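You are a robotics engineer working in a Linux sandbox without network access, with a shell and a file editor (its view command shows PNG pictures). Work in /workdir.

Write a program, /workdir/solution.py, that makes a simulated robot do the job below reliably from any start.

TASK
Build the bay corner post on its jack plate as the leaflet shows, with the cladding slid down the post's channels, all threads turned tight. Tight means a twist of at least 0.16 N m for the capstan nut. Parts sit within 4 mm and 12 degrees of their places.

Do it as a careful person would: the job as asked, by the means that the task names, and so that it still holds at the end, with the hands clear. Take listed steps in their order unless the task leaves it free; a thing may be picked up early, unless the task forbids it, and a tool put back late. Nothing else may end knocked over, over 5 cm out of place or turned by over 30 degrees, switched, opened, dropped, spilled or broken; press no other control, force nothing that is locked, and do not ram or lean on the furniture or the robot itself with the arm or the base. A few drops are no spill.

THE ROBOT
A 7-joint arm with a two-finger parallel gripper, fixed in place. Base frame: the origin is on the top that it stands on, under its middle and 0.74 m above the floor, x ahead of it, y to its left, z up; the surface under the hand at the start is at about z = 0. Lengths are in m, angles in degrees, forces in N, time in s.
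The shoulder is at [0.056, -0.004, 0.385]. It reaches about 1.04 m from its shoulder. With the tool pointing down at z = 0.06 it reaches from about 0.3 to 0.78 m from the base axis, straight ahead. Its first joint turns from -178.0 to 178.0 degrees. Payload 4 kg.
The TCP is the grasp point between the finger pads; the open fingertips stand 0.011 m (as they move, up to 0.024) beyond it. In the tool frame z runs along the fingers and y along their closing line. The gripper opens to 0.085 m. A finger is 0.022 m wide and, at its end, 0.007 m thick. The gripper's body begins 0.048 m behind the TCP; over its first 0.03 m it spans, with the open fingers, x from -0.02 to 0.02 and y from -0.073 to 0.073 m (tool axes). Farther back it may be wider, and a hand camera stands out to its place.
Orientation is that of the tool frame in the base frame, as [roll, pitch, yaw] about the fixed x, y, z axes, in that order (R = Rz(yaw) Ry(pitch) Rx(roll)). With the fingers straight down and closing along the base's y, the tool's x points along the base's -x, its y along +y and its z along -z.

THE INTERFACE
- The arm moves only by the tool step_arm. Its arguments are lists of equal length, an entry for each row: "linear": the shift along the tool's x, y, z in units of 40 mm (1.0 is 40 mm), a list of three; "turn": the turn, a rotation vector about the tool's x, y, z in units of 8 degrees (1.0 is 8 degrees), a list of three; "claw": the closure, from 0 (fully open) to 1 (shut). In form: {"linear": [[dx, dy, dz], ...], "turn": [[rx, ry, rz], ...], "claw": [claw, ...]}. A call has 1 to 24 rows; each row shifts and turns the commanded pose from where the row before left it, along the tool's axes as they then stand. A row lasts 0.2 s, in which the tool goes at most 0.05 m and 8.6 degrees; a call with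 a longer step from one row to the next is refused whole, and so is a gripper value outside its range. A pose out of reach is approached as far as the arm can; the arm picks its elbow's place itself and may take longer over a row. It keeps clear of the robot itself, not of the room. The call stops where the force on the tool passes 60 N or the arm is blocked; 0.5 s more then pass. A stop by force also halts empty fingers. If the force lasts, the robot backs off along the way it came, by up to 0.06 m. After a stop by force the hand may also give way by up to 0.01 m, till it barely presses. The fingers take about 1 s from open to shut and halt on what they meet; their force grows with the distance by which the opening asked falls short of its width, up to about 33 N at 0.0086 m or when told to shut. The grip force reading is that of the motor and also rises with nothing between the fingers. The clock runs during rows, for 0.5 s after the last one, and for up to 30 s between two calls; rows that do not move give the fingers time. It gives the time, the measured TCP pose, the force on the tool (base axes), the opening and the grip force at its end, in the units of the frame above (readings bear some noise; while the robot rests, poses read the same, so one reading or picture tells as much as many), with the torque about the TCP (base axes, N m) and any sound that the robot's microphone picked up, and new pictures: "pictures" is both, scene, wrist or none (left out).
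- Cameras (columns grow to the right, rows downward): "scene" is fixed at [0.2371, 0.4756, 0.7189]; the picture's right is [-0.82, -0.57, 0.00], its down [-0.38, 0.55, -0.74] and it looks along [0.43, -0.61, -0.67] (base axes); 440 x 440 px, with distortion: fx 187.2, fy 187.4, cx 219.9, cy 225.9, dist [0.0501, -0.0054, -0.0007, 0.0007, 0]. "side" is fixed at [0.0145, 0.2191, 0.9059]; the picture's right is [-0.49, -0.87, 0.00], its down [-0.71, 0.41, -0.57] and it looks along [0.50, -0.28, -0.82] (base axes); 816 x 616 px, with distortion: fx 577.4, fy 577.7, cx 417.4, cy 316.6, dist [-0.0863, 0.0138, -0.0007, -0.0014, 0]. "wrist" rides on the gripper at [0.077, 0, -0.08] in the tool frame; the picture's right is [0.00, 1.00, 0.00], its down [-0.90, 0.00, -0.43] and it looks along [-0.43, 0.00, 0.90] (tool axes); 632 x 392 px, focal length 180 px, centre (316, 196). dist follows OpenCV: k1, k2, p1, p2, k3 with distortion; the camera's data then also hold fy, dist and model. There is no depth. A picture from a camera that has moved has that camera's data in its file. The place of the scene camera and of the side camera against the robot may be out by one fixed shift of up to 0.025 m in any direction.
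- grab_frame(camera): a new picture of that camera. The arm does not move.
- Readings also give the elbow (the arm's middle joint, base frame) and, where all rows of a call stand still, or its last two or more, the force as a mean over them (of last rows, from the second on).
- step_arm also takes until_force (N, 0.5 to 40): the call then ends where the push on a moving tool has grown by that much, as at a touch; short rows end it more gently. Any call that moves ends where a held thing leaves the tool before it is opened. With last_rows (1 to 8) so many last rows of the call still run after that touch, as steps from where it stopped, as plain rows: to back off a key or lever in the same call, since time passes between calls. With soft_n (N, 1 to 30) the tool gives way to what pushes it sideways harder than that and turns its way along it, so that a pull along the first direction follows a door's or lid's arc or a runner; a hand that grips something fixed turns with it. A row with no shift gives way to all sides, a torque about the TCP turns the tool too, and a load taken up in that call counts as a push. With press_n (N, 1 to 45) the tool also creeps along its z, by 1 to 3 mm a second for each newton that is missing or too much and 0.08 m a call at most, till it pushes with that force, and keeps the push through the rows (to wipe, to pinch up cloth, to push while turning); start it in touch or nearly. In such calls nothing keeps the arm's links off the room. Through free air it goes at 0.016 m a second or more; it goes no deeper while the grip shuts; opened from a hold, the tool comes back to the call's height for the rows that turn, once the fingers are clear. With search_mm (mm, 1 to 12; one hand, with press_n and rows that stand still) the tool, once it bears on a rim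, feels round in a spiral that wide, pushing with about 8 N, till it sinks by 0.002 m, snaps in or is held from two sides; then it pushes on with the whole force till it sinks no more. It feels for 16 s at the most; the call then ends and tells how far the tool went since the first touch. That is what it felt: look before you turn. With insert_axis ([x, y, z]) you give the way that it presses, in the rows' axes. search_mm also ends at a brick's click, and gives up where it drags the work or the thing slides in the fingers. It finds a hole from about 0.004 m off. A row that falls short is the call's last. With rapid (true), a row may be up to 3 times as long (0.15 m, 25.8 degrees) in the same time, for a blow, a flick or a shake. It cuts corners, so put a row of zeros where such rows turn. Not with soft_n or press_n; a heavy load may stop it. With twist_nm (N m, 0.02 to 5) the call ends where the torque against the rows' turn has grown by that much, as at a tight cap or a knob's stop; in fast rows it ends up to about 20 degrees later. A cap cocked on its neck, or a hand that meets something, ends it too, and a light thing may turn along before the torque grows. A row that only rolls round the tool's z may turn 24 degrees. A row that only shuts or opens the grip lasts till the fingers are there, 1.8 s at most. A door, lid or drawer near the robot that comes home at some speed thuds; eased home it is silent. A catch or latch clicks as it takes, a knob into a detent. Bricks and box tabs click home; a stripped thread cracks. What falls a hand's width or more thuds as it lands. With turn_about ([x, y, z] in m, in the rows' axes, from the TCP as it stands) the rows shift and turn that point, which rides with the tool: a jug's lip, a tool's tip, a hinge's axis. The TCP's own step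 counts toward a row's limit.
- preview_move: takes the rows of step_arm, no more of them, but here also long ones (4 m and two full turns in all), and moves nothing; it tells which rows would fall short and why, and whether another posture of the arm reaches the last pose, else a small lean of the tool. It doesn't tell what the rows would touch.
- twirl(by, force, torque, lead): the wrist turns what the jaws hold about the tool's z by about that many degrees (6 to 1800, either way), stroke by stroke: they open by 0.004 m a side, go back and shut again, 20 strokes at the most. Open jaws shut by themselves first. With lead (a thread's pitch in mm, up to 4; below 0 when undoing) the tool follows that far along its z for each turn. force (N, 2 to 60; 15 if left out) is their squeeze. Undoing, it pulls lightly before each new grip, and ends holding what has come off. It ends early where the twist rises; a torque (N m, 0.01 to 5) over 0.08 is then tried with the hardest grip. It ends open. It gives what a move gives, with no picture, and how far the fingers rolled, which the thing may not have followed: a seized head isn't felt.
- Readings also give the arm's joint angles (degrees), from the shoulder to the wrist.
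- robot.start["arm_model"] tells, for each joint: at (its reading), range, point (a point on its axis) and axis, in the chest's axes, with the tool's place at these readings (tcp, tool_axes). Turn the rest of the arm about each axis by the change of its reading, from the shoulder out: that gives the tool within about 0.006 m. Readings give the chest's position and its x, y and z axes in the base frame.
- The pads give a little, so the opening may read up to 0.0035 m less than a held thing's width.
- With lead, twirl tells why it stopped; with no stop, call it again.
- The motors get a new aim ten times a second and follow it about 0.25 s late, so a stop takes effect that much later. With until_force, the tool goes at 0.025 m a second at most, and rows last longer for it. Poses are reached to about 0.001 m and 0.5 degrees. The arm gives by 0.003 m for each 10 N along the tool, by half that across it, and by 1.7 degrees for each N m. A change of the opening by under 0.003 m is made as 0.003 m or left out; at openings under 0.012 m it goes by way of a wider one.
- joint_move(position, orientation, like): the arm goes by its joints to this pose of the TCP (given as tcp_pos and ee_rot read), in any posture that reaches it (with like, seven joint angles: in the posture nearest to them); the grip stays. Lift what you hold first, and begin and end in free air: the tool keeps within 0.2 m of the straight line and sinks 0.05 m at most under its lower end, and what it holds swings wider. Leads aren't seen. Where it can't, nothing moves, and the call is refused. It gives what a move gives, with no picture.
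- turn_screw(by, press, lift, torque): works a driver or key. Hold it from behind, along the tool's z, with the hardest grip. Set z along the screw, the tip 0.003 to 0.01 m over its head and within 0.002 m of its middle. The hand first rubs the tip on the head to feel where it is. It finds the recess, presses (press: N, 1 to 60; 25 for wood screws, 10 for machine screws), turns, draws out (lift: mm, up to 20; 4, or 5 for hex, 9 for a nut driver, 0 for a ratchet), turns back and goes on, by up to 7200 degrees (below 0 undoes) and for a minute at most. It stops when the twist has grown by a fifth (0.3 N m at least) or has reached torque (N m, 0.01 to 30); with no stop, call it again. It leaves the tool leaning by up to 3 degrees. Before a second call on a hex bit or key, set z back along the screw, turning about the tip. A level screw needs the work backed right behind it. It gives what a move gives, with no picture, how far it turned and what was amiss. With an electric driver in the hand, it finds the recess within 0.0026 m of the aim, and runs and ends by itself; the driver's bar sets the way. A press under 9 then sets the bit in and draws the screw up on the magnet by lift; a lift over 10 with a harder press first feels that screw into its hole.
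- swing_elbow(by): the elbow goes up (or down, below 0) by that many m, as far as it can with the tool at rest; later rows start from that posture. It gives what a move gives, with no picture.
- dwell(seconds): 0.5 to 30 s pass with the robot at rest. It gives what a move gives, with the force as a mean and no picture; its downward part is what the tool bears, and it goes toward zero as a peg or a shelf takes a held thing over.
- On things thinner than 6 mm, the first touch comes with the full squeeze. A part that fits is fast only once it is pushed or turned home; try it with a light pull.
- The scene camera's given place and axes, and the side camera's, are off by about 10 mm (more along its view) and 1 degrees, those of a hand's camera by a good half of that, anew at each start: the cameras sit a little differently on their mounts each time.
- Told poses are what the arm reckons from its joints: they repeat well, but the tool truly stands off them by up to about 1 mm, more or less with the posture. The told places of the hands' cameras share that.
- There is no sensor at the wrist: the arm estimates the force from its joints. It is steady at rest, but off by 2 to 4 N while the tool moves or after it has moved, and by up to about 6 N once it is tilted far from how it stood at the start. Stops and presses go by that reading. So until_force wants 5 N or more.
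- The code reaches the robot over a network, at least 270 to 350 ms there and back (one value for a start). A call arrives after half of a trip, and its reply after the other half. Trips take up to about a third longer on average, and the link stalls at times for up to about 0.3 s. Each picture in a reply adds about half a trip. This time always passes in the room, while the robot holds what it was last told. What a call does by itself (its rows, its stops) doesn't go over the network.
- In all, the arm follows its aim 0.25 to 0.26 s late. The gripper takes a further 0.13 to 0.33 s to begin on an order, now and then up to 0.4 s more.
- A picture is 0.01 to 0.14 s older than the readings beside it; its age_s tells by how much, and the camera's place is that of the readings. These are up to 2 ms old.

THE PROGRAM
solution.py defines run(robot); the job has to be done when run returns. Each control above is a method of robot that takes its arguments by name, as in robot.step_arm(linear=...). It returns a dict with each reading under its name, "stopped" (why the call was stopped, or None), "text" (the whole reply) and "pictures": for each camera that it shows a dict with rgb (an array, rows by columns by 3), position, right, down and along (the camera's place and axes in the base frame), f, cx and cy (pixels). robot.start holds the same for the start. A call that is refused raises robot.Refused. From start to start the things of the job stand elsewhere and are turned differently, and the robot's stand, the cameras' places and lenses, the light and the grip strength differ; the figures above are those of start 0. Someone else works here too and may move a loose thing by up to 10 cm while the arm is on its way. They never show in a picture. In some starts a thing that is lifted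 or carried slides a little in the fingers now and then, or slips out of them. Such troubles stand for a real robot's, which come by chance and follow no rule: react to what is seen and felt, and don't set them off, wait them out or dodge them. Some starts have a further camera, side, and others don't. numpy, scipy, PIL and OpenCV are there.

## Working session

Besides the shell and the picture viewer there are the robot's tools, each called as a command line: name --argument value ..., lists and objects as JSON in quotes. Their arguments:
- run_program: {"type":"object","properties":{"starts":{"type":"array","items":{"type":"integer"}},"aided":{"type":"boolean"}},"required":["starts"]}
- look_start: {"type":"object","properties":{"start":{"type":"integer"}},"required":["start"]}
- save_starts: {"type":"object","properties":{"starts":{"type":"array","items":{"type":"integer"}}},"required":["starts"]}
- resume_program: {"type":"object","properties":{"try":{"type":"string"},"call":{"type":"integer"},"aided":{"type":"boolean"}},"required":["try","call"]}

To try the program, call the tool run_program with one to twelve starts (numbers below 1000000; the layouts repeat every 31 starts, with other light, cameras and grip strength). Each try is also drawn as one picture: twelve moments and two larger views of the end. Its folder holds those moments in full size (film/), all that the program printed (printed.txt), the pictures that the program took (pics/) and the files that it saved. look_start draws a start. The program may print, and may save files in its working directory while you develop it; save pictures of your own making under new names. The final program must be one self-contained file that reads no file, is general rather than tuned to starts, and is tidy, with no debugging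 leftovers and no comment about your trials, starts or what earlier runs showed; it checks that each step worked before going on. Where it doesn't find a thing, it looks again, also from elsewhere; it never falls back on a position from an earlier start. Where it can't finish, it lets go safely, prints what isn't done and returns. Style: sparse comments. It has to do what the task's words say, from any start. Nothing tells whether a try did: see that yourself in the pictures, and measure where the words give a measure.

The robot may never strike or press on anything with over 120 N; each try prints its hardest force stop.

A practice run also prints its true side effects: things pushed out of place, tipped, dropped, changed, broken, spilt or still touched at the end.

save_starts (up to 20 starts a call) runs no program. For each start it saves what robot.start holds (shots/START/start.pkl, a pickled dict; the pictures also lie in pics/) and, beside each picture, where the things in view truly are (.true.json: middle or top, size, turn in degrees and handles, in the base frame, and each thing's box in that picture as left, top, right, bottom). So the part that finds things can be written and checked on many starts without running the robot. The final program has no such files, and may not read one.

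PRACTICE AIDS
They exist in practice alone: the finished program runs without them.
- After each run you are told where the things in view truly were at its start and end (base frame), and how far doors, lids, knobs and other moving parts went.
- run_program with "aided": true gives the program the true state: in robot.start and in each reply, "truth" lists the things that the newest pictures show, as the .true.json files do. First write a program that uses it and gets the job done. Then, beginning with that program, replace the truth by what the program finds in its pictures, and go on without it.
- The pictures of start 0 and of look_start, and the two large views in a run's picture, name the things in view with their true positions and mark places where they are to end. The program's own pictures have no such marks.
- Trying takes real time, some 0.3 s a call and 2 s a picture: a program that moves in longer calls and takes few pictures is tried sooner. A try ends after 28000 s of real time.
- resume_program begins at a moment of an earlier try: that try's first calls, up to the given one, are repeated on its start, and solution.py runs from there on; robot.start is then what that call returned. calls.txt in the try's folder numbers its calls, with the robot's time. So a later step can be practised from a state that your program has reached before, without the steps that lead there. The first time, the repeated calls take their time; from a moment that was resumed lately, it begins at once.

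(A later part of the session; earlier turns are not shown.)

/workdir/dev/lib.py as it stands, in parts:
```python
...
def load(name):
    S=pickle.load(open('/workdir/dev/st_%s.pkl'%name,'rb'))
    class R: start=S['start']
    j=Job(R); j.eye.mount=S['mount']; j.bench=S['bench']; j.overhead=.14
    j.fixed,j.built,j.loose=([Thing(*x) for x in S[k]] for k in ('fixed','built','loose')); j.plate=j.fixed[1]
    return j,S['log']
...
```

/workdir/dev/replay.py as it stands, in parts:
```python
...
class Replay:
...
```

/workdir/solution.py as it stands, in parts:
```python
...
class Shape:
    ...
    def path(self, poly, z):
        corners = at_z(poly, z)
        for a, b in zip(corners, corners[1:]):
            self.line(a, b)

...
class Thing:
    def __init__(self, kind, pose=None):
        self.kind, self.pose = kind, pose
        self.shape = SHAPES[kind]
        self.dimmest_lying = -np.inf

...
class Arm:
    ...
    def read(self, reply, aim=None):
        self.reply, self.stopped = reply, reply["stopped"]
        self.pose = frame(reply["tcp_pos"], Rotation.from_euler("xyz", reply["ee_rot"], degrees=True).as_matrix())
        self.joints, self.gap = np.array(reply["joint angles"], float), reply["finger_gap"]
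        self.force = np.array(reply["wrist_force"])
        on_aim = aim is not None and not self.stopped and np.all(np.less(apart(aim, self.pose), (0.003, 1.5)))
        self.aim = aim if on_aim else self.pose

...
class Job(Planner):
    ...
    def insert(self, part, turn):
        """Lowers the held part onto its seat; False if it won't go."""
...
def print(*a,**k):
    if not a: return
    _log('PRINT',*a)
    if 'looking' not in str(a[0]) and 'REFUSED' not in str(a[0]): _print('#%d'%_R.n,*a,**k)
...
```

```bash
cd /workdir; cat dev/replay.py; cat dev/dbg.py; cat dev/trace.py; cat dev/pics.py; for s in 325 263 322; do echo == $s; cat runs/046_start$s/printed.txt | tail -12; done
```

```text
import pickle,sys,io,contextlib,os
class Halt(BaseException): pass
class Replay:
    class Refused(Exception): pass
    def __init__(s,log,stop): s.log=log; s.start=log[0][2]; s.i=0; s.stop=stop
    def __getattr__(s,k):
        def f(**kw):
            s.i+=1
            if s.i>s.stop or s.i>=len(s.log): raise Halt
            name,_,o=s.log[s.i]
            if name!=k: print('DIVERGED at',s.i,name,k,file=sys.stderr); raise Halt
            if isinstance(o,str): raise s.Refused(o)
            return o
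        return f
def replay(run,stop=10**9,src=None,quiet=True):
    "runs the try's own program against its log; gives the namespace, the job and the log"
    d='/workdir/runs/'+run
    log=pickle.load(open(d+'/log.pkl','rb'))
    ns={}; exec(compile(open(src or d+'/solution.py').read(),'sol','exec'),ns)
    ns['Spy'].save=lambda s:None; os.makedirs('/tmp/rp',exist_ok=True); os.chdir('/tmp/rp')
    jobs=[]; init=ns['Job'].__init__
    def hook(s,*a): jobs.append(s); init(s,*a)
    ns['Job'].__init__=hook
    with contextlib.redirect_stdout(io.StringIO() if quiet else sys.stdout):
        try: ns['run'](Replay(log,stop))
        except Halt: pass
        except Exception as e:
            import traceback; traceback.print_exc()
    return ns,jobs[0],log
import pickle, time
np.set_printoptions(precision=2,suppress=True,linewidth=220)
class Spy:
    def __init__(s,r): s.r=r; s.start=r.start; s.Refused=r.Refused; s.log=[('start',{},r.start)]; s.n=0
    def __getattr__(s,k):
        def f(**kw):
            s.n+=1
            if s.n==850: raise Trouble('DEV LIMIT')
            try: o=getattr(s.r,k)(**kw)
            except s.Refused as e: s.log.append((k,kw,str(e))); print('REFUSED',k,kw,e); raise
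            s.log.append((k,kw,o))
            return o
        return f
    def save(s): pickle.dump(s.log,open('log.pkl','wb'))
def show(a,tag=''):
    o=a.reply
    extra=[l for l in o['text'].split('\n') if l.split(':')[0] not in ('time','tcp_pos','ee_rot','wrist_force','wrist_torque','finger_gap','grasp_force','joint angles','elbow',"joints allow a turn about the tool's z of",'chest position','chest axes')]
    print('#%d'%a.robot.n,tag,'t',o['time'],'p',np.array(o['tcp_pos'])*1000,'F',o['wrist_force'],'T',o['wrist_torque'],'gap',o['finger_gap'],o['grasp_force'],'q3,7',o['joint angles'][2],o['joint angles'][6],extra or '')
def ps(T): return '%s tilt %s yaw %.2f'%(T[:3,3]*1000,np.degrees(T[:2,2]),bearing(T[:3,0]))
NAMES={'jack plate':'plate','capstan nut':'nut','thrust washer':'washer','post foot':'foot','corner post':'post','corner cover':'cover','frame adaptor':'adaptor','post head':'head','leaflet':'leaflet'}
def true_things(truth):
    out=[]
    for t in truth:
        k=NAMES.get(t['name'])
        if k is None: continue
        m=SHAPES[k].middle
        out.append(Thing(k,frame([*t['centre'][:2],t['foot_top_z'][0]],rot_z(t['yaw']))@frame([-m[0],-m[1],0])))
    return out

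def quiet():
    import sys
    sys.stdout=open('dbg.txt','w',buffering=1)

_run=run; _print=print
def _log(*a): _print(*a,file=_F)
def _wrap(cls,name,fmt):
    f=getattr(cls,name)
    def g(s,*a,**k):
        try: r=f(s,*a,**k)
        except Exception as e:
            _log('#%d'%_R.n,name,'RAISED',repr(e)); raise
        t=fmt(s,r,*a,**k)
        if t is not None: _log('#%d'%_R.n,name,t)
        return r
    setattr(cls,name,g)
def _rel(s,T): return ps(inv(s.bench)@T)
def _plan(s,r,p): return p.kind+(' none' if not r else ' lean %d w %d play %d goal %s'%(r[0].lean,r[0].width*1000,r[1]*1000,r[2] if np.ndim(r[2])==0 else _rel(s,r[2])))
def _arm(s): o=s.arm.reply; return 't %.0f z %.1f F %s gap %.1f stop %s'%(o['time'],o['tcp_pos'][2]*1000,o['wrist_force'],o['finger_gap']*1000,(s.arm.stopped or '')[:30])
def _err(p):
    for k,kw,o in _R.log[::-1]:
        if k=='grab_frame':
            c=[t for t in o.get('truth') or [] if NAMES.get(t['name'])==p.kind]
            if not c: return ''
            t=min(c,key=lambda t:norm(p.middle-t['centre']))
            return 'ERR %s tilt %.0f/%.0f'%(np.round((p.middle-t['centre'])*1000,1),tilt(p.pose),t.get('tilt',-1))
_wrap(Eye,'calibrate',lambda s,r,*a:'%s %s'%(r,ps(inv(NOMINAL_MOUNT)@s.mount)))
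_S=0
def _srch(s,r,*a,**k):
    global _S; _S=r[1]
_wrap(Eye,'search',_srch)
_wrap(Eye,'fit',lambda s,r,shape,pose,views,sigma,*a,**k:None if sigma[0] not in (1.5,2) or 'pivot' in k else '   %s q%.2f s%.2f d %s %s'%([n for n in SHAPES if SHAPES[n] is shape][0],r[1],_S,(apply(r[0],shape.middle)-apply(pose,shape.middle))*1000,rotvec(r[0][:3,:3]@pose[:3,:3].T)))
_wrap(Job,'find_leaflet',lambda s,r,v:'%d views %s'%(len(v),_rel(s,s.fixed[2].pose)))
_wrap(Job,'candidates',lambda s,r,k,c,l,n:'%s %s %s %s'%(k.kind,l,np.array([m for m,_ in r[:4]]),_rel(s,r[0][1])))
_wrap(Job,'inspect',lambda s,r,k,p:'%s %.2f %s %s'%(k.kind,r[0],_rel(s,r[1]),_err(Thing(k.kind,r[1]))))
_cg=Job.check_grip
def _cg2(s,v):
    global _Q
    _Q=[]; g=s.grip; _cg(s,v); d=inv(g)@s.grip
    _log('#%d'%_R.n,'   grip',s.held.kind,np.array(_Q),'d',(apply(s.grip,s.held.shape.middle)-apply(g,s.held.shape.middle))*1000,g[:3,:3]@rotvec(d[:3,:3]),_err(s.held))
Job.check_grip=_cg2; _Q=[]
_wrap(Eye,'fit',lambda s,r,*a,**k:_Q.append(r[1]))
_j=judge
def judge(*a,**k):
    global _M
    r=_j(*a,**k); _M=r[0]; _MS.append(_M); return r
_MS=[0,0]
_wrap(Job,'confirm',lambda s,r,p,v,*a:None if r and _M>.5 else '  %s %s m%.2f %.2f %s'%(p.kind,r,_MS[-2],_M,_err(p)))
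_wrap(Job,'plan_seating',_plan); _wrap(Job,'plan_shifting',_plan)
_wrap(Job,'pick',lambda s,r,p,*a:p.kind+' '+_arm(s))
_wrap(Job,'lower',lambda s,r,T,f,*a:None if f==10 and r else '  %d %s %s'%(f,_arm(s),s.held and 'part z %.1f'%(s.held.pose[2,3]*1000)))
_wrap(Job,'insert',lambda s,r,p,t:'%s %s %s'%(p.kind,r,_rel(s,p.pose)))
_wrap(Job,'screw',lambda s,r,p:_rel(s,p.pose)+' '+_arm(s))
_wrap(Job,'look_back',lambda s,r,p:'%s %s %s'%(p.kind,_rel(s,p.pose),_err(p)))
_wrap(Job,'find_on_stack',lambda s,r,p,v:'%s %s m%.2f %s %s'%(p.kind,r,_M,_rel(s,p.pose),_err(p)))
_wrap(Job,'turn_stack',lambda s,r,a:'%.1f'%a if abs(a)>2 else None)
_wrap(Job,'stand',lambda s,r,p,*a:p.kind)
_wrap(Job,'refind',lambda s,r,p,v:p.kind+' '+_rel(s,p.pose))
def print(*a,**k):
    if not a: return
    _log('PRINT',*a)
    if 'looking' not in str(a[0]) and 'REFUSED' not in str(a[0]): _print('#%d'%_R.n,*a,**k)
def run(robot):
    global _F,_R
    _F=open('dbg.txt','w',buffering=1); _R=Spy(robot)
    try: _run(_R)
    except Exception:
        import traceback; _log(traceback.format_exc()); raise
    finally: _R.save()
_wrap(Job,'plan_pushing',lambda s,r,p:'%s %s'%(p.kind,r and 'top %s lean %.0f gap %.0f stroke %s from %s to %s'%(r[3],180-tilt(r[0]),r[1]*1000,r[2]*1000,p.middle*1000,(p.middle+r[2])*1000)))
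_wrap(Job,'descend',lambda s,r,*a:None if r else 'TOUCH '+_arm(s))
import pickle,sys,cv2,numpy as np
L=pickle.load(open('/workdir/runs/'+sys.argv[1]+'/log.pkl','rb')); ims=[]
x0,x1,y0,y1=map(int,sys.argv[3].split(',')) if len(sys.argv)>3 else (186,446,110,370)
k=float(sys.argv[4]) if len(sys.argv)>4 else 1.6
for i in map(int,sys.argv[2].split(',')):
    while L[i][0]!='grab_frame': i+=1
    im=(255*(L[i][2]['pictures']['wrist']['rgb'][y0:y1,x0:x1,::-1]/255)**.75).astype(np.uint8)
    im=cv2.resize(im,None,fx=k,fy=k,interpolation=cv2.INTER_CUBIC).copy(); cv2.putText(im,str(i),(4,18),0,.6,(0,255,255),2); ims.append(im)
n=min(len(ims),max(1,int(1700//ims[0].shape[1])))
while len(ims)%n: ims.append(ims[0]*0)
cv2.imwrite('v.jpg',np.vstack([np.hstack(ims[i:i+n]) for i in range(0,len(ims),n)]))
== 325
#189 Stopped: not found: washer. Not fitted: washer, foot, post, cover, adaptor, adaptor, head
== 263
#184 Stopped: the washer cannot be gripped. Not fitted: washer, foot, post, cover, adaptor, adaptor, head
== 322
#246 Stopped: the adaptor cannot be gripped. Not fitted: adaptor, adaptor, head
```

```bash
cd /workdir; tail -40 runs/046_start263/dbg.txt | cut -c1-220; ls runs/046_start263 runs/046_start263/film
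```

```text
#87 plan_seating nut lean 0 w 44 play 16 goal 30
#96 pick nut t 283 z 24.4 F [0.8, -0.5, 0.5] gap 43.2 stop 
#101    grip nut [0.81 0.81 0.8  0.81 0.81] d [ 0.24 -0.34 -0.54] [-0.17 -0.53  0.  ] ERR [ 0.1 -0.1 -0.1] tilt 1/0
#101 fit    plate q0.83 s0.81 d [-0.16  0.13 -0.64] [-0.01  0.    0.02]
#104    grip nut [0.78 0.77 0.78 0.77 0.78] d [-0.05 -0.01  0.04] [-0.03 -0.08  0.  ] ERR [-0.9  0.  -0.1] tilt 0/1
#104 fit    plate q0.86 s0.86 d [ 0.1  -0.38 -0.51] [-0.01 -0.    0.02]
#111 lower   8 t 305 z 50.4 F [-1.6, -1.5, -2.6] gap 43.2 stop stopped in row 8: the force on part z 26.0
#111 insert nut True [-0.23 -0.65 25.99] tilt [-0.01  0.02] yaw 30.11
#116 screw [-0.23 -0.65 14.99] tilt [-0.01  0.02] yaw 30.11 t 548 z 39.4 F [-1.5, 0.3, -0.4] gap 66.0 stop the twist at the wrist rose to
#119 fit    nut q0.67 s0.67 d [ 0.37  1.02 -1.55] [ 0.12  0.25 -0.  ]
#119 look_back nut [ 0.72  0.69 13.45] tilt [0.11 0.26] yaw 30.11 ERR [ 0.3 -1.3 -0.7] tilt 0/0
#119 plan_seating washer lean 0 w 36 play 16 goal 30
#128 pick washer t 572 z 25.9 F [-1.1, -0.8, 0.5] gap 33.3 stop 
#130 insert RAISED Lost('the washer slipped out of the fingers')
PRINT the washer slipped out of the fingers; looking for it
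#142 fit    plate q0.70 s0.83 d [ 0.29 -0.88  1.01] [-0.01 -0.05 -0.06]
#142 fit    washer q0.26 s0.62 d [ 0.36 -0.41 -0.49] [-0.55  2.16  0.  ]
#142 find_on_stack washer False m0.00 [ 83.61  54.38 145.01] tilt [-0.06 -0.12] yaw 17.61 ERR [  34.6 -126.4  135. ] tilt 0/180
#142 candidates washer (0, 0.008) [0.28 0.19 0.14 0.  ] [-54.05  20.28   7.37] tilt [-0. -0.] yaw 90.22
#150 candidates washer (0, 0.008) [0.13 0.09 0.08 0.  ] [-52.92  19.55   7.22] tilt [ 0. -0.] yaw 90.22
#150 candidates washer (0.018, 0.03, 0.045) [0.48 0.29 0.  ] [-43.52  20.72  17.19] tilt [ 0. -0.] yaw 90.22
#150 inspect washer 0.63 [-42.64  19.37  10.21] tilt [ 1.8  -4.43] yaw 90.17 ERR [-0.2 -0.1  0.2] tilt 5/180
#150 refind washer [-42.64  19.37  10.21] tilt [ 1.8  -4.43] yaw 90.17
#150 plan_seating washer lean 0 w 36 play 16 goal 90
#164 pick washer t 677 z 35.6 F [0.2, 0.2, 0.8] gap 33.3 stop 
#165 insert RAISED Lost('the washer slipped out of the fingers')
PRINT the washer slipped out of the fingers; looking for it
#176 fit    plate q0.75 s0.85 d [ 0.29 -0.41  0.16] [ 0.   -0.04  0.04]
#176 fit    washer q0.36 s0.63 d [0.75 1.08 2.6 ] [-1.76  1.26 -0.  ]
#176 find_on_stack washer False m0.00 [-42.52  18.79  76.11] tilt [ 1.73 -4.55] yaw 88.43 ERR [-1.8 -0.2 66.1] tilt 5/180
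#176 candidates washer (0, 0.008) [0.22 0.12 0.   0.  ] [112.22  12.2   -0.74] tilt [-0. -0.] yaw 90.22
#176 candidates washer (0.018, 0.03, 0.045) [0.47 0.31 0.01 0.  ] [-43.28  21.19  17.1 ] tilt [0. 0.] yaw 90.22
#184 candidates washer (0, 0.008) [0.26 0.09 0.06 0.  ] [-52.58  21.13   7.29] tilt [0. 0.] yaw 90.22
#184 candidates washer (0.018, 0.03, 0.045) [0.47 0.27 0.  ] [-42.94  21.38  17.15] tilt [ 0. -0.] yaw 90.23
#184 inspect washer 0.65 [-42.36  17.52   5.93] tilt [ 0.78 20.05] yaw 88.57 ERR [-1.3 -0.3 -4.3] tilt 20/180
#184 refind washer [-42.36  17.52   5.93] tilt [ 0.78 20.05] yaw 88.57
#184 plan_seating washer none
#184 plan_shifting washer none
#184 plan_pushing washer None
PRINT Stopped: the washer cannot be gripped. Not fitted: washer, foot, post, cover, adaptor, adaptor, head
runs/046_start263:
calls.txt
dbg.txt
film
film.png
log.pkl
pics
printed.txt
solution.py

runs/046_start263/film:
00_0s.png
01_41s.png
02_77s.png
03_117s.png
04_143s.png
05_173s.png
06_224s.png
07_272s.png
08_363s.png
09_548s.png
10_661s.png
11_769s.png
```

```bash
cd /workdir; python3 dev/pics.py 046_start263 142,146,150,178,180,182,184 166,466,60,330 1.8; mv v.jpg v263.jpg; tail -32 runs/046_start325/dbg.txt | cut -c1-200; tail -30 runs/046_start322/dbg.txt | cut -c1-220
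```

```text
#76 pick nut t 225 z 26.9 F [-1.9, 1.0, 0.8] gap 43.6 stop 
#81    grip nut [0.64 0.64 0.64 0.64 0.64] d [ 1.28 -0.66 -2.6 ] [-0.22 -1.28  0.05] ERR [0.6 1.  1.1] tilt 1/0
#83    grip nut [0.64 0.64 0.64 0.64 0.64] d [ 0.09 -0.06 -0.02] [ 0.12  0.21 -0.03] ERR [0.9 1.2 1.9] tilt 0/1
#85 lower   6 t 249 z 27.2 F [-0.6, 0.9, 0.8] gap 43.6 stop stopped in row 6: the force on part z 1.9
#87 stand nut
#87 plan_seating nut lean 0 w 44 play 16 goal 120
#97 pick nut t 270 z 23.9 F [-0.4, 2.0, 0.2] gap 43.2 stop 
#101    grip nut [0.8  0.79 0.8  0.8  0.79] d [ 1.2  -0.2  -1.07] [-0.53 -0.17  0.  ] ERR [0.7 0.3 0.6] tilt 0/0
#101 fit    plate q0.84 s0.80 d [-0.49  0.05 -0.34] [-0.01 -0.01  0.01]
#108    grip nut [0.78 0.78 0.78 0.78 0.78] d [-0.04 -0.02  0.07] [-0.05 -0.05 -0.  ] ERR [ 0.1 -0.2 -0.1] tilt 0/0
#108 fit    plate q0.86 s0.86 d [ 0.17 -0.14 -0.27] [-0.01 -0.01  0.06]
#110 lower   8 t 290 z 49.9 F [-2.0, 0.6, 0.7] gap 42.9 stop stopped in row 8: the force on part z 26.1
#110 insert nut True [-0.03 -0.76 26.11] tilt [-0.26 -0.1 ] yaw 120.00
#115 screw [-0.03 -0.76 16.01] tilt [-0.26 -0.1 ] yaw 120.00 t 529 z 39.7 F [-1.0, 1.1, 0.2] gap 65.3 stop the twist at the wrist rose to
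#118 fit    nut q0.75 s0.69 d [-0.53  0.84 -1.15] [ 0.09 -0.06  0.  ]
#118 look_back nut [ 0.23  0.66 14.87] tilt [ 0.09 -0.06] yaw 120.07 ERR [ 1.1 -0.5  0.7] tilt 0/0
#118 plan_seating washer lean 0 w 36 play 16 goal 30
#126 confirm   washer True m0.44 0.44 ERR [-0.3 -0.2 -0.5] tilt 0/0
#129 pick washer t 556 z 25.3 F [-1.6, -0.2, -0.7] gap 33.3 stop 
#131 insert RAISED Lost('the washer slipped out of the fingers')
PRINT the washer slipped out of the fingers; looking for it
#143 fit    plate q0.75 s0.89 d [ 0.35 -0.14  1.38] [ 0.01 -0.03 -0.16]
#143 fit    washer q0.40 s0.62 d [ 0.92  0.97 -0.64] [-1.55  4.07 -0.01]
#143 find_on_stack washer False m0.00 [ 22.65  16.82 144.05] tilt [-0.4  -0.08] yaw 26.60 ERR [-27.8  54.  131. ] tilt 0/90
#143 candidates washer (0, 0.008) [0.17 0.14 0.   0.  ] [113.61  11.65  -0.72] tilt [-0. -0.] yaw 90.22
#143 candidates washer (0.018, 0.03, 0.045) [0.17 0.   0.   0.  ] [277.2  214.26  29.26] tilt [0. 0.] yaw 90.22
#153 candidates washer (0, 0.008) [0.19 0.17 0.1  0.  ] [77.15 45.31  7.41] tilt [0. 0.] yaw 0.00
#164 candidates washer (0, 0.008) [0.19 0.17 0.1  0.  ] [77.15 45.31  7.41] tilt [0. 0.] yaw 0.00
#177 candidates washer (0, 0.008) [0.19 0.17 0.04 0.  ] [77.15 45.31  7.41] tilt [0. 0.] yaw 0.00
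#189 candidates washer (0.018, 0.03, 0.045) [0.15 0.14 0.   0.  ] [ 99.33 266.34  29.33] tilt [-0. -0.] yaw -0.00
#189 refind RAISED Trouble('not found: washer')
PRINT Stopped: not found: washer. Not fitted: washer, foot, post, cover, adaptor, adaptor, head
#197 candidates adaptor (0, 0.008) [0.42 0.38 0.36 0.29] [263.53 291.    27.15] tilt [-8.93 56.6 ] yaw 8.96
#197 candidates adaptor (0.018, 0.03, 0.045) [0.39 0.37 0.32 0.31] [322.13 406.55  45.06] tilt [  8.81 -56.61] yaw -171.15
#197 inspect adaptor 0.41 [196.   309.33  -3.46] tilt [55.97  8.77] yaw 66.22 ERR [-40.1 -25.3  -8. ] tilt 99/90
#197 refind adaptor [303.46 326.16 -19.84] tilt [-55.97  -8.77] yaw 66.22
#197 plan_seating adaptor none
#197 plan_shifting adaptor none
#197 plan_shifting adaptor lean 19 w 54 play 16 goal [  65.11 -182.55    0.  ] tilt [0. 0.] yaw -120.01
#197 plan_pushing adaptor top False lean 45 gap 50 stroke [  12.28 -179.58    0.  ] from [653.88 535.68  18.98] to [666.15 356.1   18.98]
#203 lower   15 t 695 z 41.6 F [1.3, 2.6, -1.8] gap 50.4 stop  None
PRINT the adaptor had to be pushed into the open; looking for it
#213 candidates adaptor (0, 0.008) [0.66 0.52 0.49 0.49] [302.65 400.57  26.98] tilt [  5.32 -57.05] yaw -174.67
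#215 candidates adaptor (0, 0.008) [0.5  0.43 0.31 0.27] [305.3  395.89  34.92] tilt [  5.44 -57.04] yaw -174.55
#215 candidates adaptor (0.018, 0.03, 0.045) [0.45 0.43 0.31 0.3 ] [250.1  281.53  45.06] tilt [-5.44 57.04] yaw 5.45
#215 inspect adaptor 0.45 [313.21 285.04  23.39] tilt [-3.07 56.33] yaw -176.88 ERR [ 3.2 -4.5  6. ] tilt 80/90
#227 candidates adaptor (0, 0.008) [0.41 0.35 0.34 0.34] [-65.1   -7.56 -20.74] tilt [57.28  1.27] yaw 58.16
#227 candidates adaptor (0.018, 0.03, 0.045) [0.26 0.22 0.21 0.13] [ 32.48 -54.97  60.93] tilt [-4.35 57.13] yaw 134.81
#227 inspect adaptor 0.47 [-66.14 -14.4   -9.  ] tilt [56.54  1.58] yaw -59.44 ERR [-123.    34.5  -42.6] tilt 99/0
#227 refind adaptor [ 42.4  -11.37 -26.59] tilt [-56.54  -1.58] yaw -59.44
#227 plan_seating adaptor none
#227 plan_shifting adaptor none
#227 plan_shifting adaptor lean 0 w 54 play 16 goal [  81.   -210.09    0.  ] tilt [0. 0.] yaw 179.99
#237 pick adaptor t 845 z 104.1 F [2.7, 0.8, -0.5] gap 54.0 stop 
#240    grip adaptor [0.72 0.72 0.72 0.72 0.72] d [ 0.31  0.53 -0.  ] [-0.03  0.11  0.02] ERR [ 1.4 -0.6  0.3] tilt 0/0
#242    grip adaptor [0.77 0.77 0.77 0.77 0.77] d [-0.02 -0.02 -0.03] [ 0.04 -0.15 -0.04] ERR [1.2 0.1 0.5] tilt 0/0
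#244 lower   6 t 862 z 104.1 F [0.6, 1.2, 0.6] gap 54.0 stop stopped in row 5: the force on part z 0.3
#246 stand adaptor
#246 plan_seating adaptor none
#246 plan_shifting adaptor none
#246 plan_pushing adaptor None
PRINT Stopped: the adaptor cannot be gripped. Not fitted: adaptor, adaptor, head
```

View /workdir/v263.jpg

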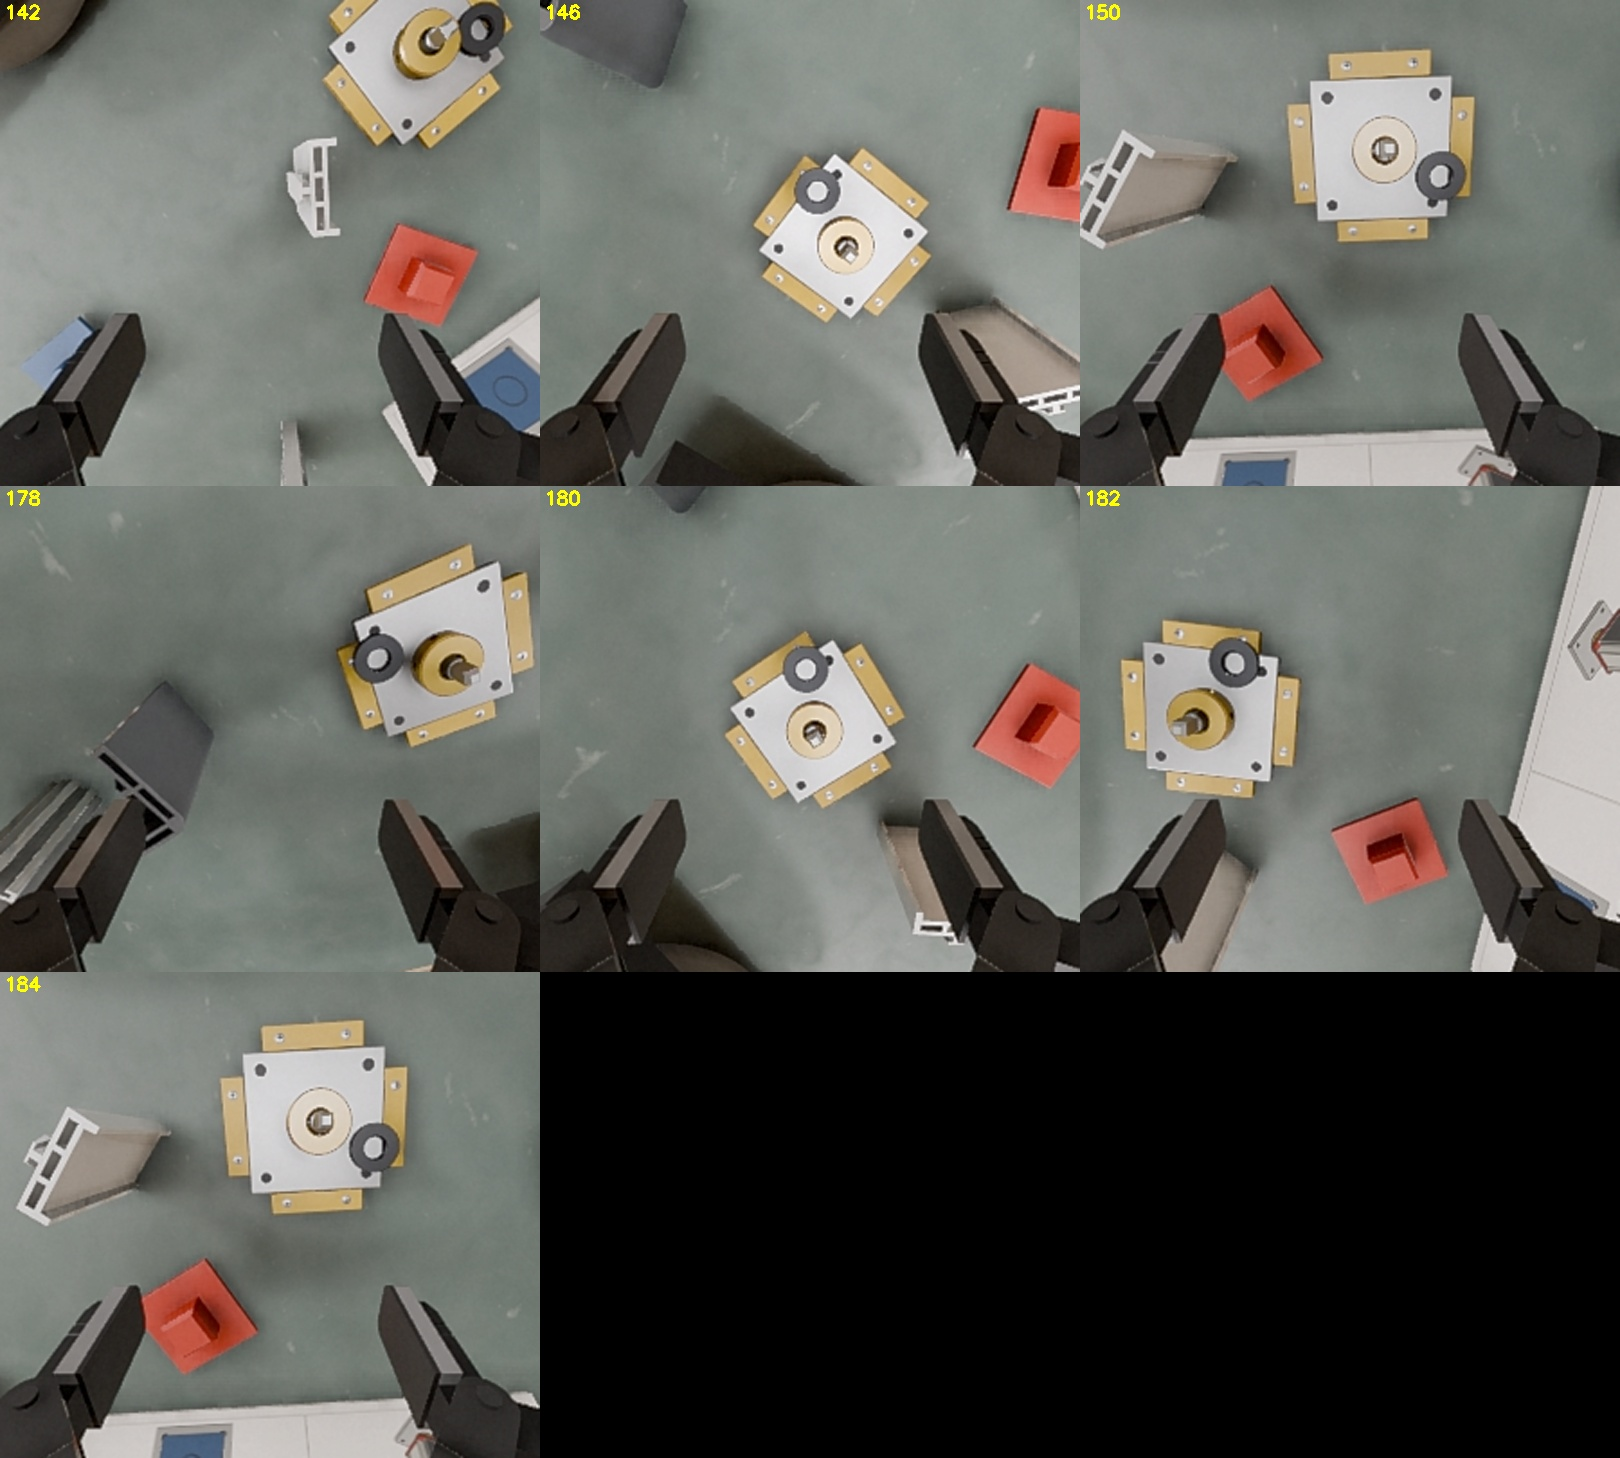

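```bash
cd /workdir; python3 dev/pics.py 046_start325 133,136,139,142 166,466,40,310 1.4; mv v.jpg v325.jpg; python3 dev/pics.py 046_start322 190,196,205,208,211,214 0,632,0,392 0.85; mv v.jpg v322.jpg; sed -n '/#17[0-9]/,/#197/p' runs/046_start322/dbg.txt | cut -c1-200 | tail -22
```

```text
#171 lower   8 t 592 z 146.5 F [0.4, 2.4, 1.3] gap 64.3 stop stopped in row 24: the force o part z 45.3
#171 insert cover True [-0.33 -0.84 45.32] tilt [-0.05 -0.15] yaw 179.79
#174 fit    cover q0.71 s0.73 d [ 0.23 -0.16  0.27] [ 0.16 -0.28 -0.01]
#174 look_back cover [ 0.5  -0.58 45.31] tilt [-0.28 -0.16] yaw 179.67 ERR [ 0.7  0.1 -0.7] tilt 0/0
#174 plan_seating adaptor lean 20 w 54 play 16 goal 90
#185 pick adaptor t 617 z 103.9 F [0.3, 2.3, -0.6] gap 54.0 stop 
#186 insert RAISED Lost('the adaptor slipped out of the fingers')
PRINT the adaptor slipped out of the fingers; looking for it
#195 candidates adaptor (0, 0.008) [0.62 0.32 0.29 0.24] [316.25 410.19  26.9 ] tilt [  9.02 -56.58] yaw -170.95
#197 candidates adaptor (0, 0.008) [0.42 0.38 0.36 0.29] [263.53 291.    27.15] tilt [-8.93 56.6 ] yaw 8.96
```

View /workdir/v325.jpg

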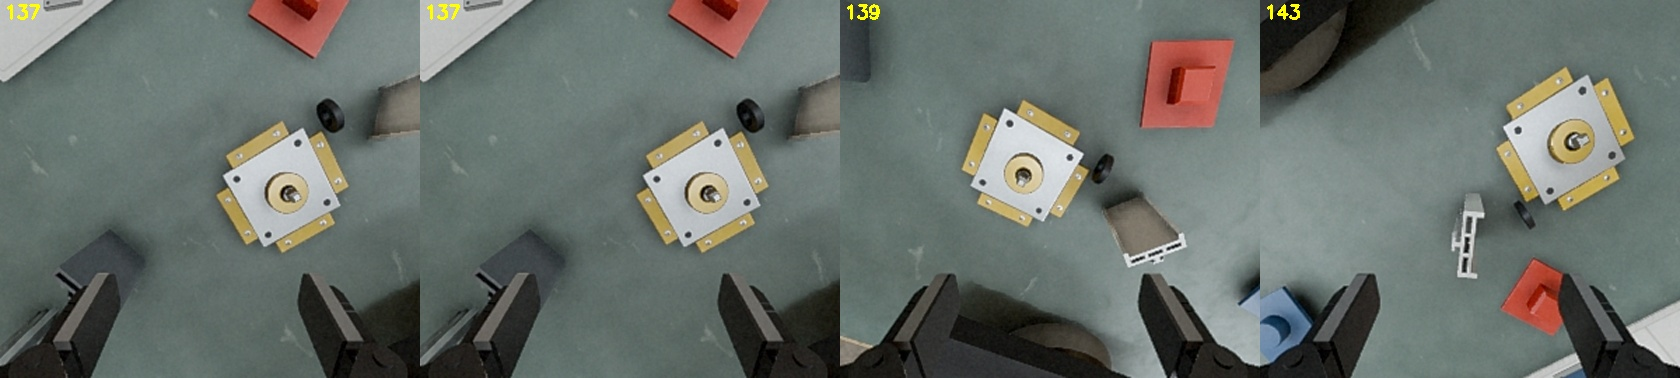

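View /workdir/v322.jpg

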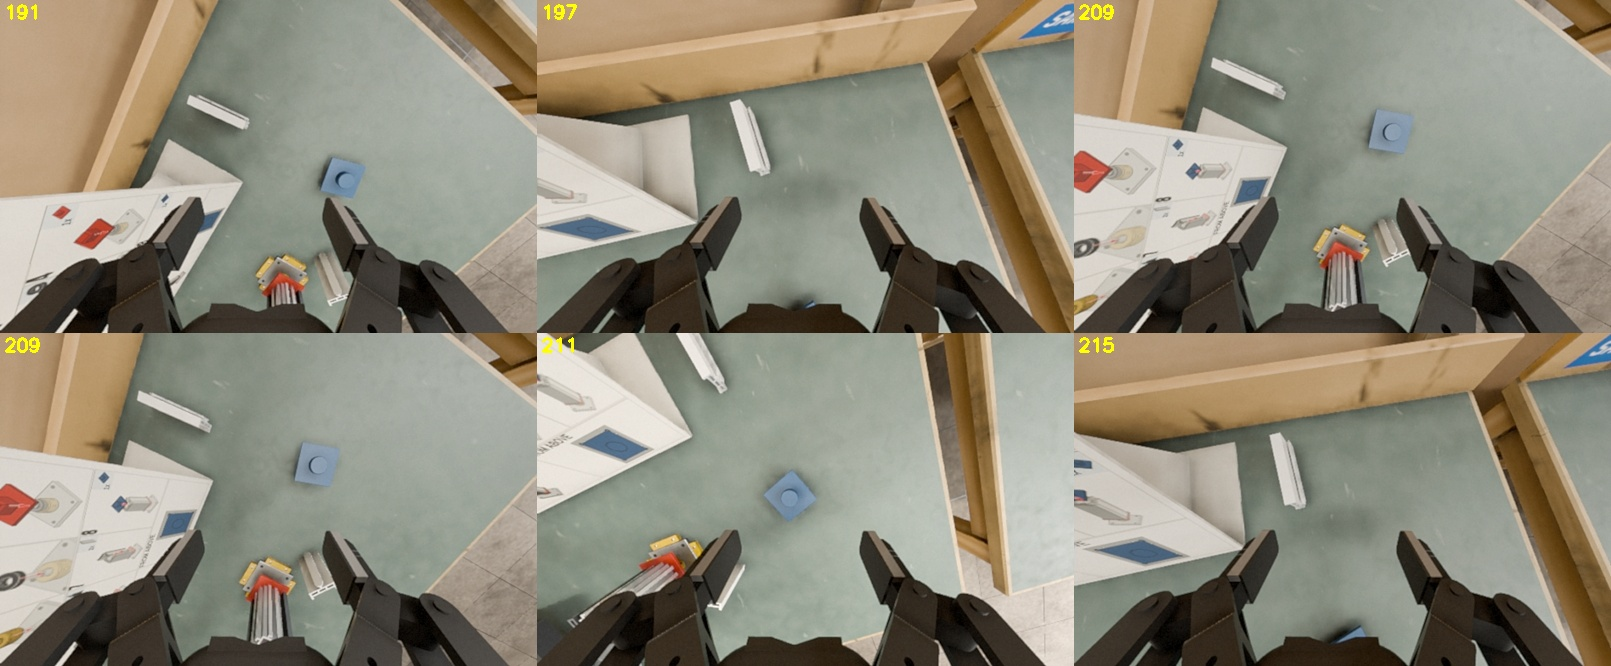

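```bash
cd /workdir; cat dev/lib.py | head -60; grep -l -E "the (washer|nut) slipped" runs/*/dbg.txt | while read f; do d=$(dirname $f); [ -f $d/log.pkl ] && echo -n "$(basename $d):$(grep -c -E 'PRINT the (washer|nut) slipped' $f) "; done; df -h /workdir | tail -1
```

```text
import glob,sys
for f in sorted(glob.glob('/workdir/src/[a-z]_*.py'))+['/workdir/dev/dbg.py']:
    exec(compile(open(f).read(),f,'exec'))
def overlay(eye,things,v,k=4,r=85,gamma=.7,c=None):
    uvs=[]
    for t in things:
        s=Sight(v,eye.camera(v),t.shape,t.pose,[o for o in things if o is not t]); uvs.append(v.pixels(apply(inv(eye.camera(v))@t.pose,s.points)))
    if c is None: c=(uvs[0].max(0)+uvs[0].min(0))/2 if len(uvs[0]) else np.array([316,196])
    c=np.clip(np.array(c).astype(int),r,[632-r,392-r])
    im=(255*(v.packed[c[1]-r:c[1]+r,c[0]-r:c[0]+r,::-1]/256/255)**gamma).astype(np.uint8)
    im=cv2.resize(im,None,fx=k,fy=k,interpolation=cv2.INTER_CUBIC).copy()
    for uv,col in zip(uvs,[(0,255,0),(255,0,255),(255,255,0),(0,128,255)]*5):
        for p in (uv-c+r+.5)*k-.5: cv2.circle(im,tuple(np.round(p).astype(int).tolist()),1,col,-1)
    return im
def tile(ims,n,f='/workdir/dev/v.jpg'):
    ims=list(ims)
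    while len(ims)%n: ims.append(ims[0]*0)
    cv2.imwrite(f,np.vstack([np.hstack(ims[i:i+n]) for i in range(0,len(ims),n)]))
def load(name):
    S=pickle.load(open('/workdir/dev/st_%s.pkl'%name,'rb'))
    class R: start=S['start']
    j=Job(R); j.eye.mount=S['mount']; j.bench=S['bench']; j.overhead=.14
    j.fixed,j.built,j.loose=([Thing(*x) for x in S[k]] for k in ('fixed','built','loose')); j.plate=j.fixed[1]
    return j,S['log']
def views_of(log,a,b):
    out=[]; gap=.085
    for i,(k,kw,o) in enumerate(log[:b+1]):
        if isinstance(o,str): continue
        gap=o.get('finger_gap',gap)
        if k=='grab_frame' and i>=a: v=View(o['pictures']['wrist'],gap); v.truth=o.get('truth'); v.call=i; out.append(v)
    return out
014_start0:2 014_start24:1 015_start0:1 015_start2:3 015_start3:1 015_start6:1 016_start15:1 017_start19:1 017_start20:1 017_start21:2 017_start22:3 023_start19:3 023_start27:2 023_start3:1 023_start30:1 023_start9:1 024_start30:1 025_start201:1 025_start203:1 026_start222:1 026_start225:1 027_start9:1 028_start238:1 028_start239:1 029_start238:2 029_start239:1 029_start241:1 030_start28:1 031_start2:1 032_start246:1 032_start253:2 034_start262:1 034_start263:1 036_start268:2 036_start269:1 036_start271:1 037_start6:1 045_start9:2 046_start263:3 046_start269:1 046_start315:1 046_start322:1 046_start324:1 046_start325:2 046_start332:1 /dev/vda        252G   23G   59G  29% /
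```

```bash
cd /workdir; cat > dev/t100.py <<'E'
# saves the state at each inspect/refind of a dropped part: python3 t100.py RUN...
import sys,re,pickle,io,contextlib,os
sys.path.insert(0,'/workdir/dev')
from replay import *
def states(run):
    d='/workdir/runs/'+run; log=pickle.load(open(d+'/log.pkl','rb'))
    ns={}; exec(compile(open(d+'/solution.py').read(),'sol','exec'),ns)
    ns['Spy'].save=lambda s:None; os.makedirs('/tmp/rp/'+run,exist_ok=True); os.chdir('/tmp/rp/'+run)
    R=Replay(log,10**9); J=ns['Job']; rf=J.refind; out=[]
    V=ns['View']; vi=V.__init__
    def vinit(s,pic,gap): vi(s,pic,gap); s.src=(pic,gap); s.truth=log[R.i][2].get('truth')
    V.__init__=vinit
    def refind(s,part,views):
        th=lambda L:[(t.kind,t.pose) for t in L if t is not part]
        S=dict(run=run,call=R.i,start=log[0][2],mount=s.eye.mount,bench=s.bench,fixed=th(s.fixed),built=th(s.built),loose=th(s.loose),kind=part.kind,pose=part.pose,dim=getattr(part,'dimmest_lying',-9),views=[(v.src,v.truth) for v in views],close=[],found=None)
        out.append(S); i0=R.i; lr=J.look_round
        def look(s_,p,dist):
            v=lr(s_,p,dist); S['close'].append((p,dist,[(x.src,x.truth) for x in v])); return v
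        J.look_round=look
        try: rf(s,part,views); S['found']=part.pose
        finally:
            J.look_round=lr
            pickle.dump(S,open('/workdir/dev/refinds/%s_%d.pkl'%(run,i0),'wb'))
    J.refind=refind
    with contextlib.redirect_stdout(io.StringIO()):
        try: ns['run'](R)
        except Halt: pass
    print(run,[(S['call'],S['kind']) for S in out],flush=True)
os.makedirs('/workdir/dev/refinds',exist_ok=True)
for r in sys.argv[1:]:
    try: states(r)
    except Exception as e: print(r,'ERR',repr(e))
E
export OMP_NUM_THREADS=1 OPENBLAS_NUM_THREADS=1
(python3 dev/t100.py 046_start325 046_start322 046_start269 046_start315 046_start218 046_start255 045_start9 036_start269 034_start262 > /tmp/a1.txt 2>&1 &
python3 dev/t100.py 046_start263 046_start324 046_start332 046_start270 046_start316 046_start323 036_start268 036_start271 034_start263 > /tmp/a2.txt 2>&1 ; wait); cat /tmp/a1.txt /tmp/a2.txt
```

```text
Still running in the background as job /tmp/bash_jobs.1000/7070cdb44682 (pid 29783).
```

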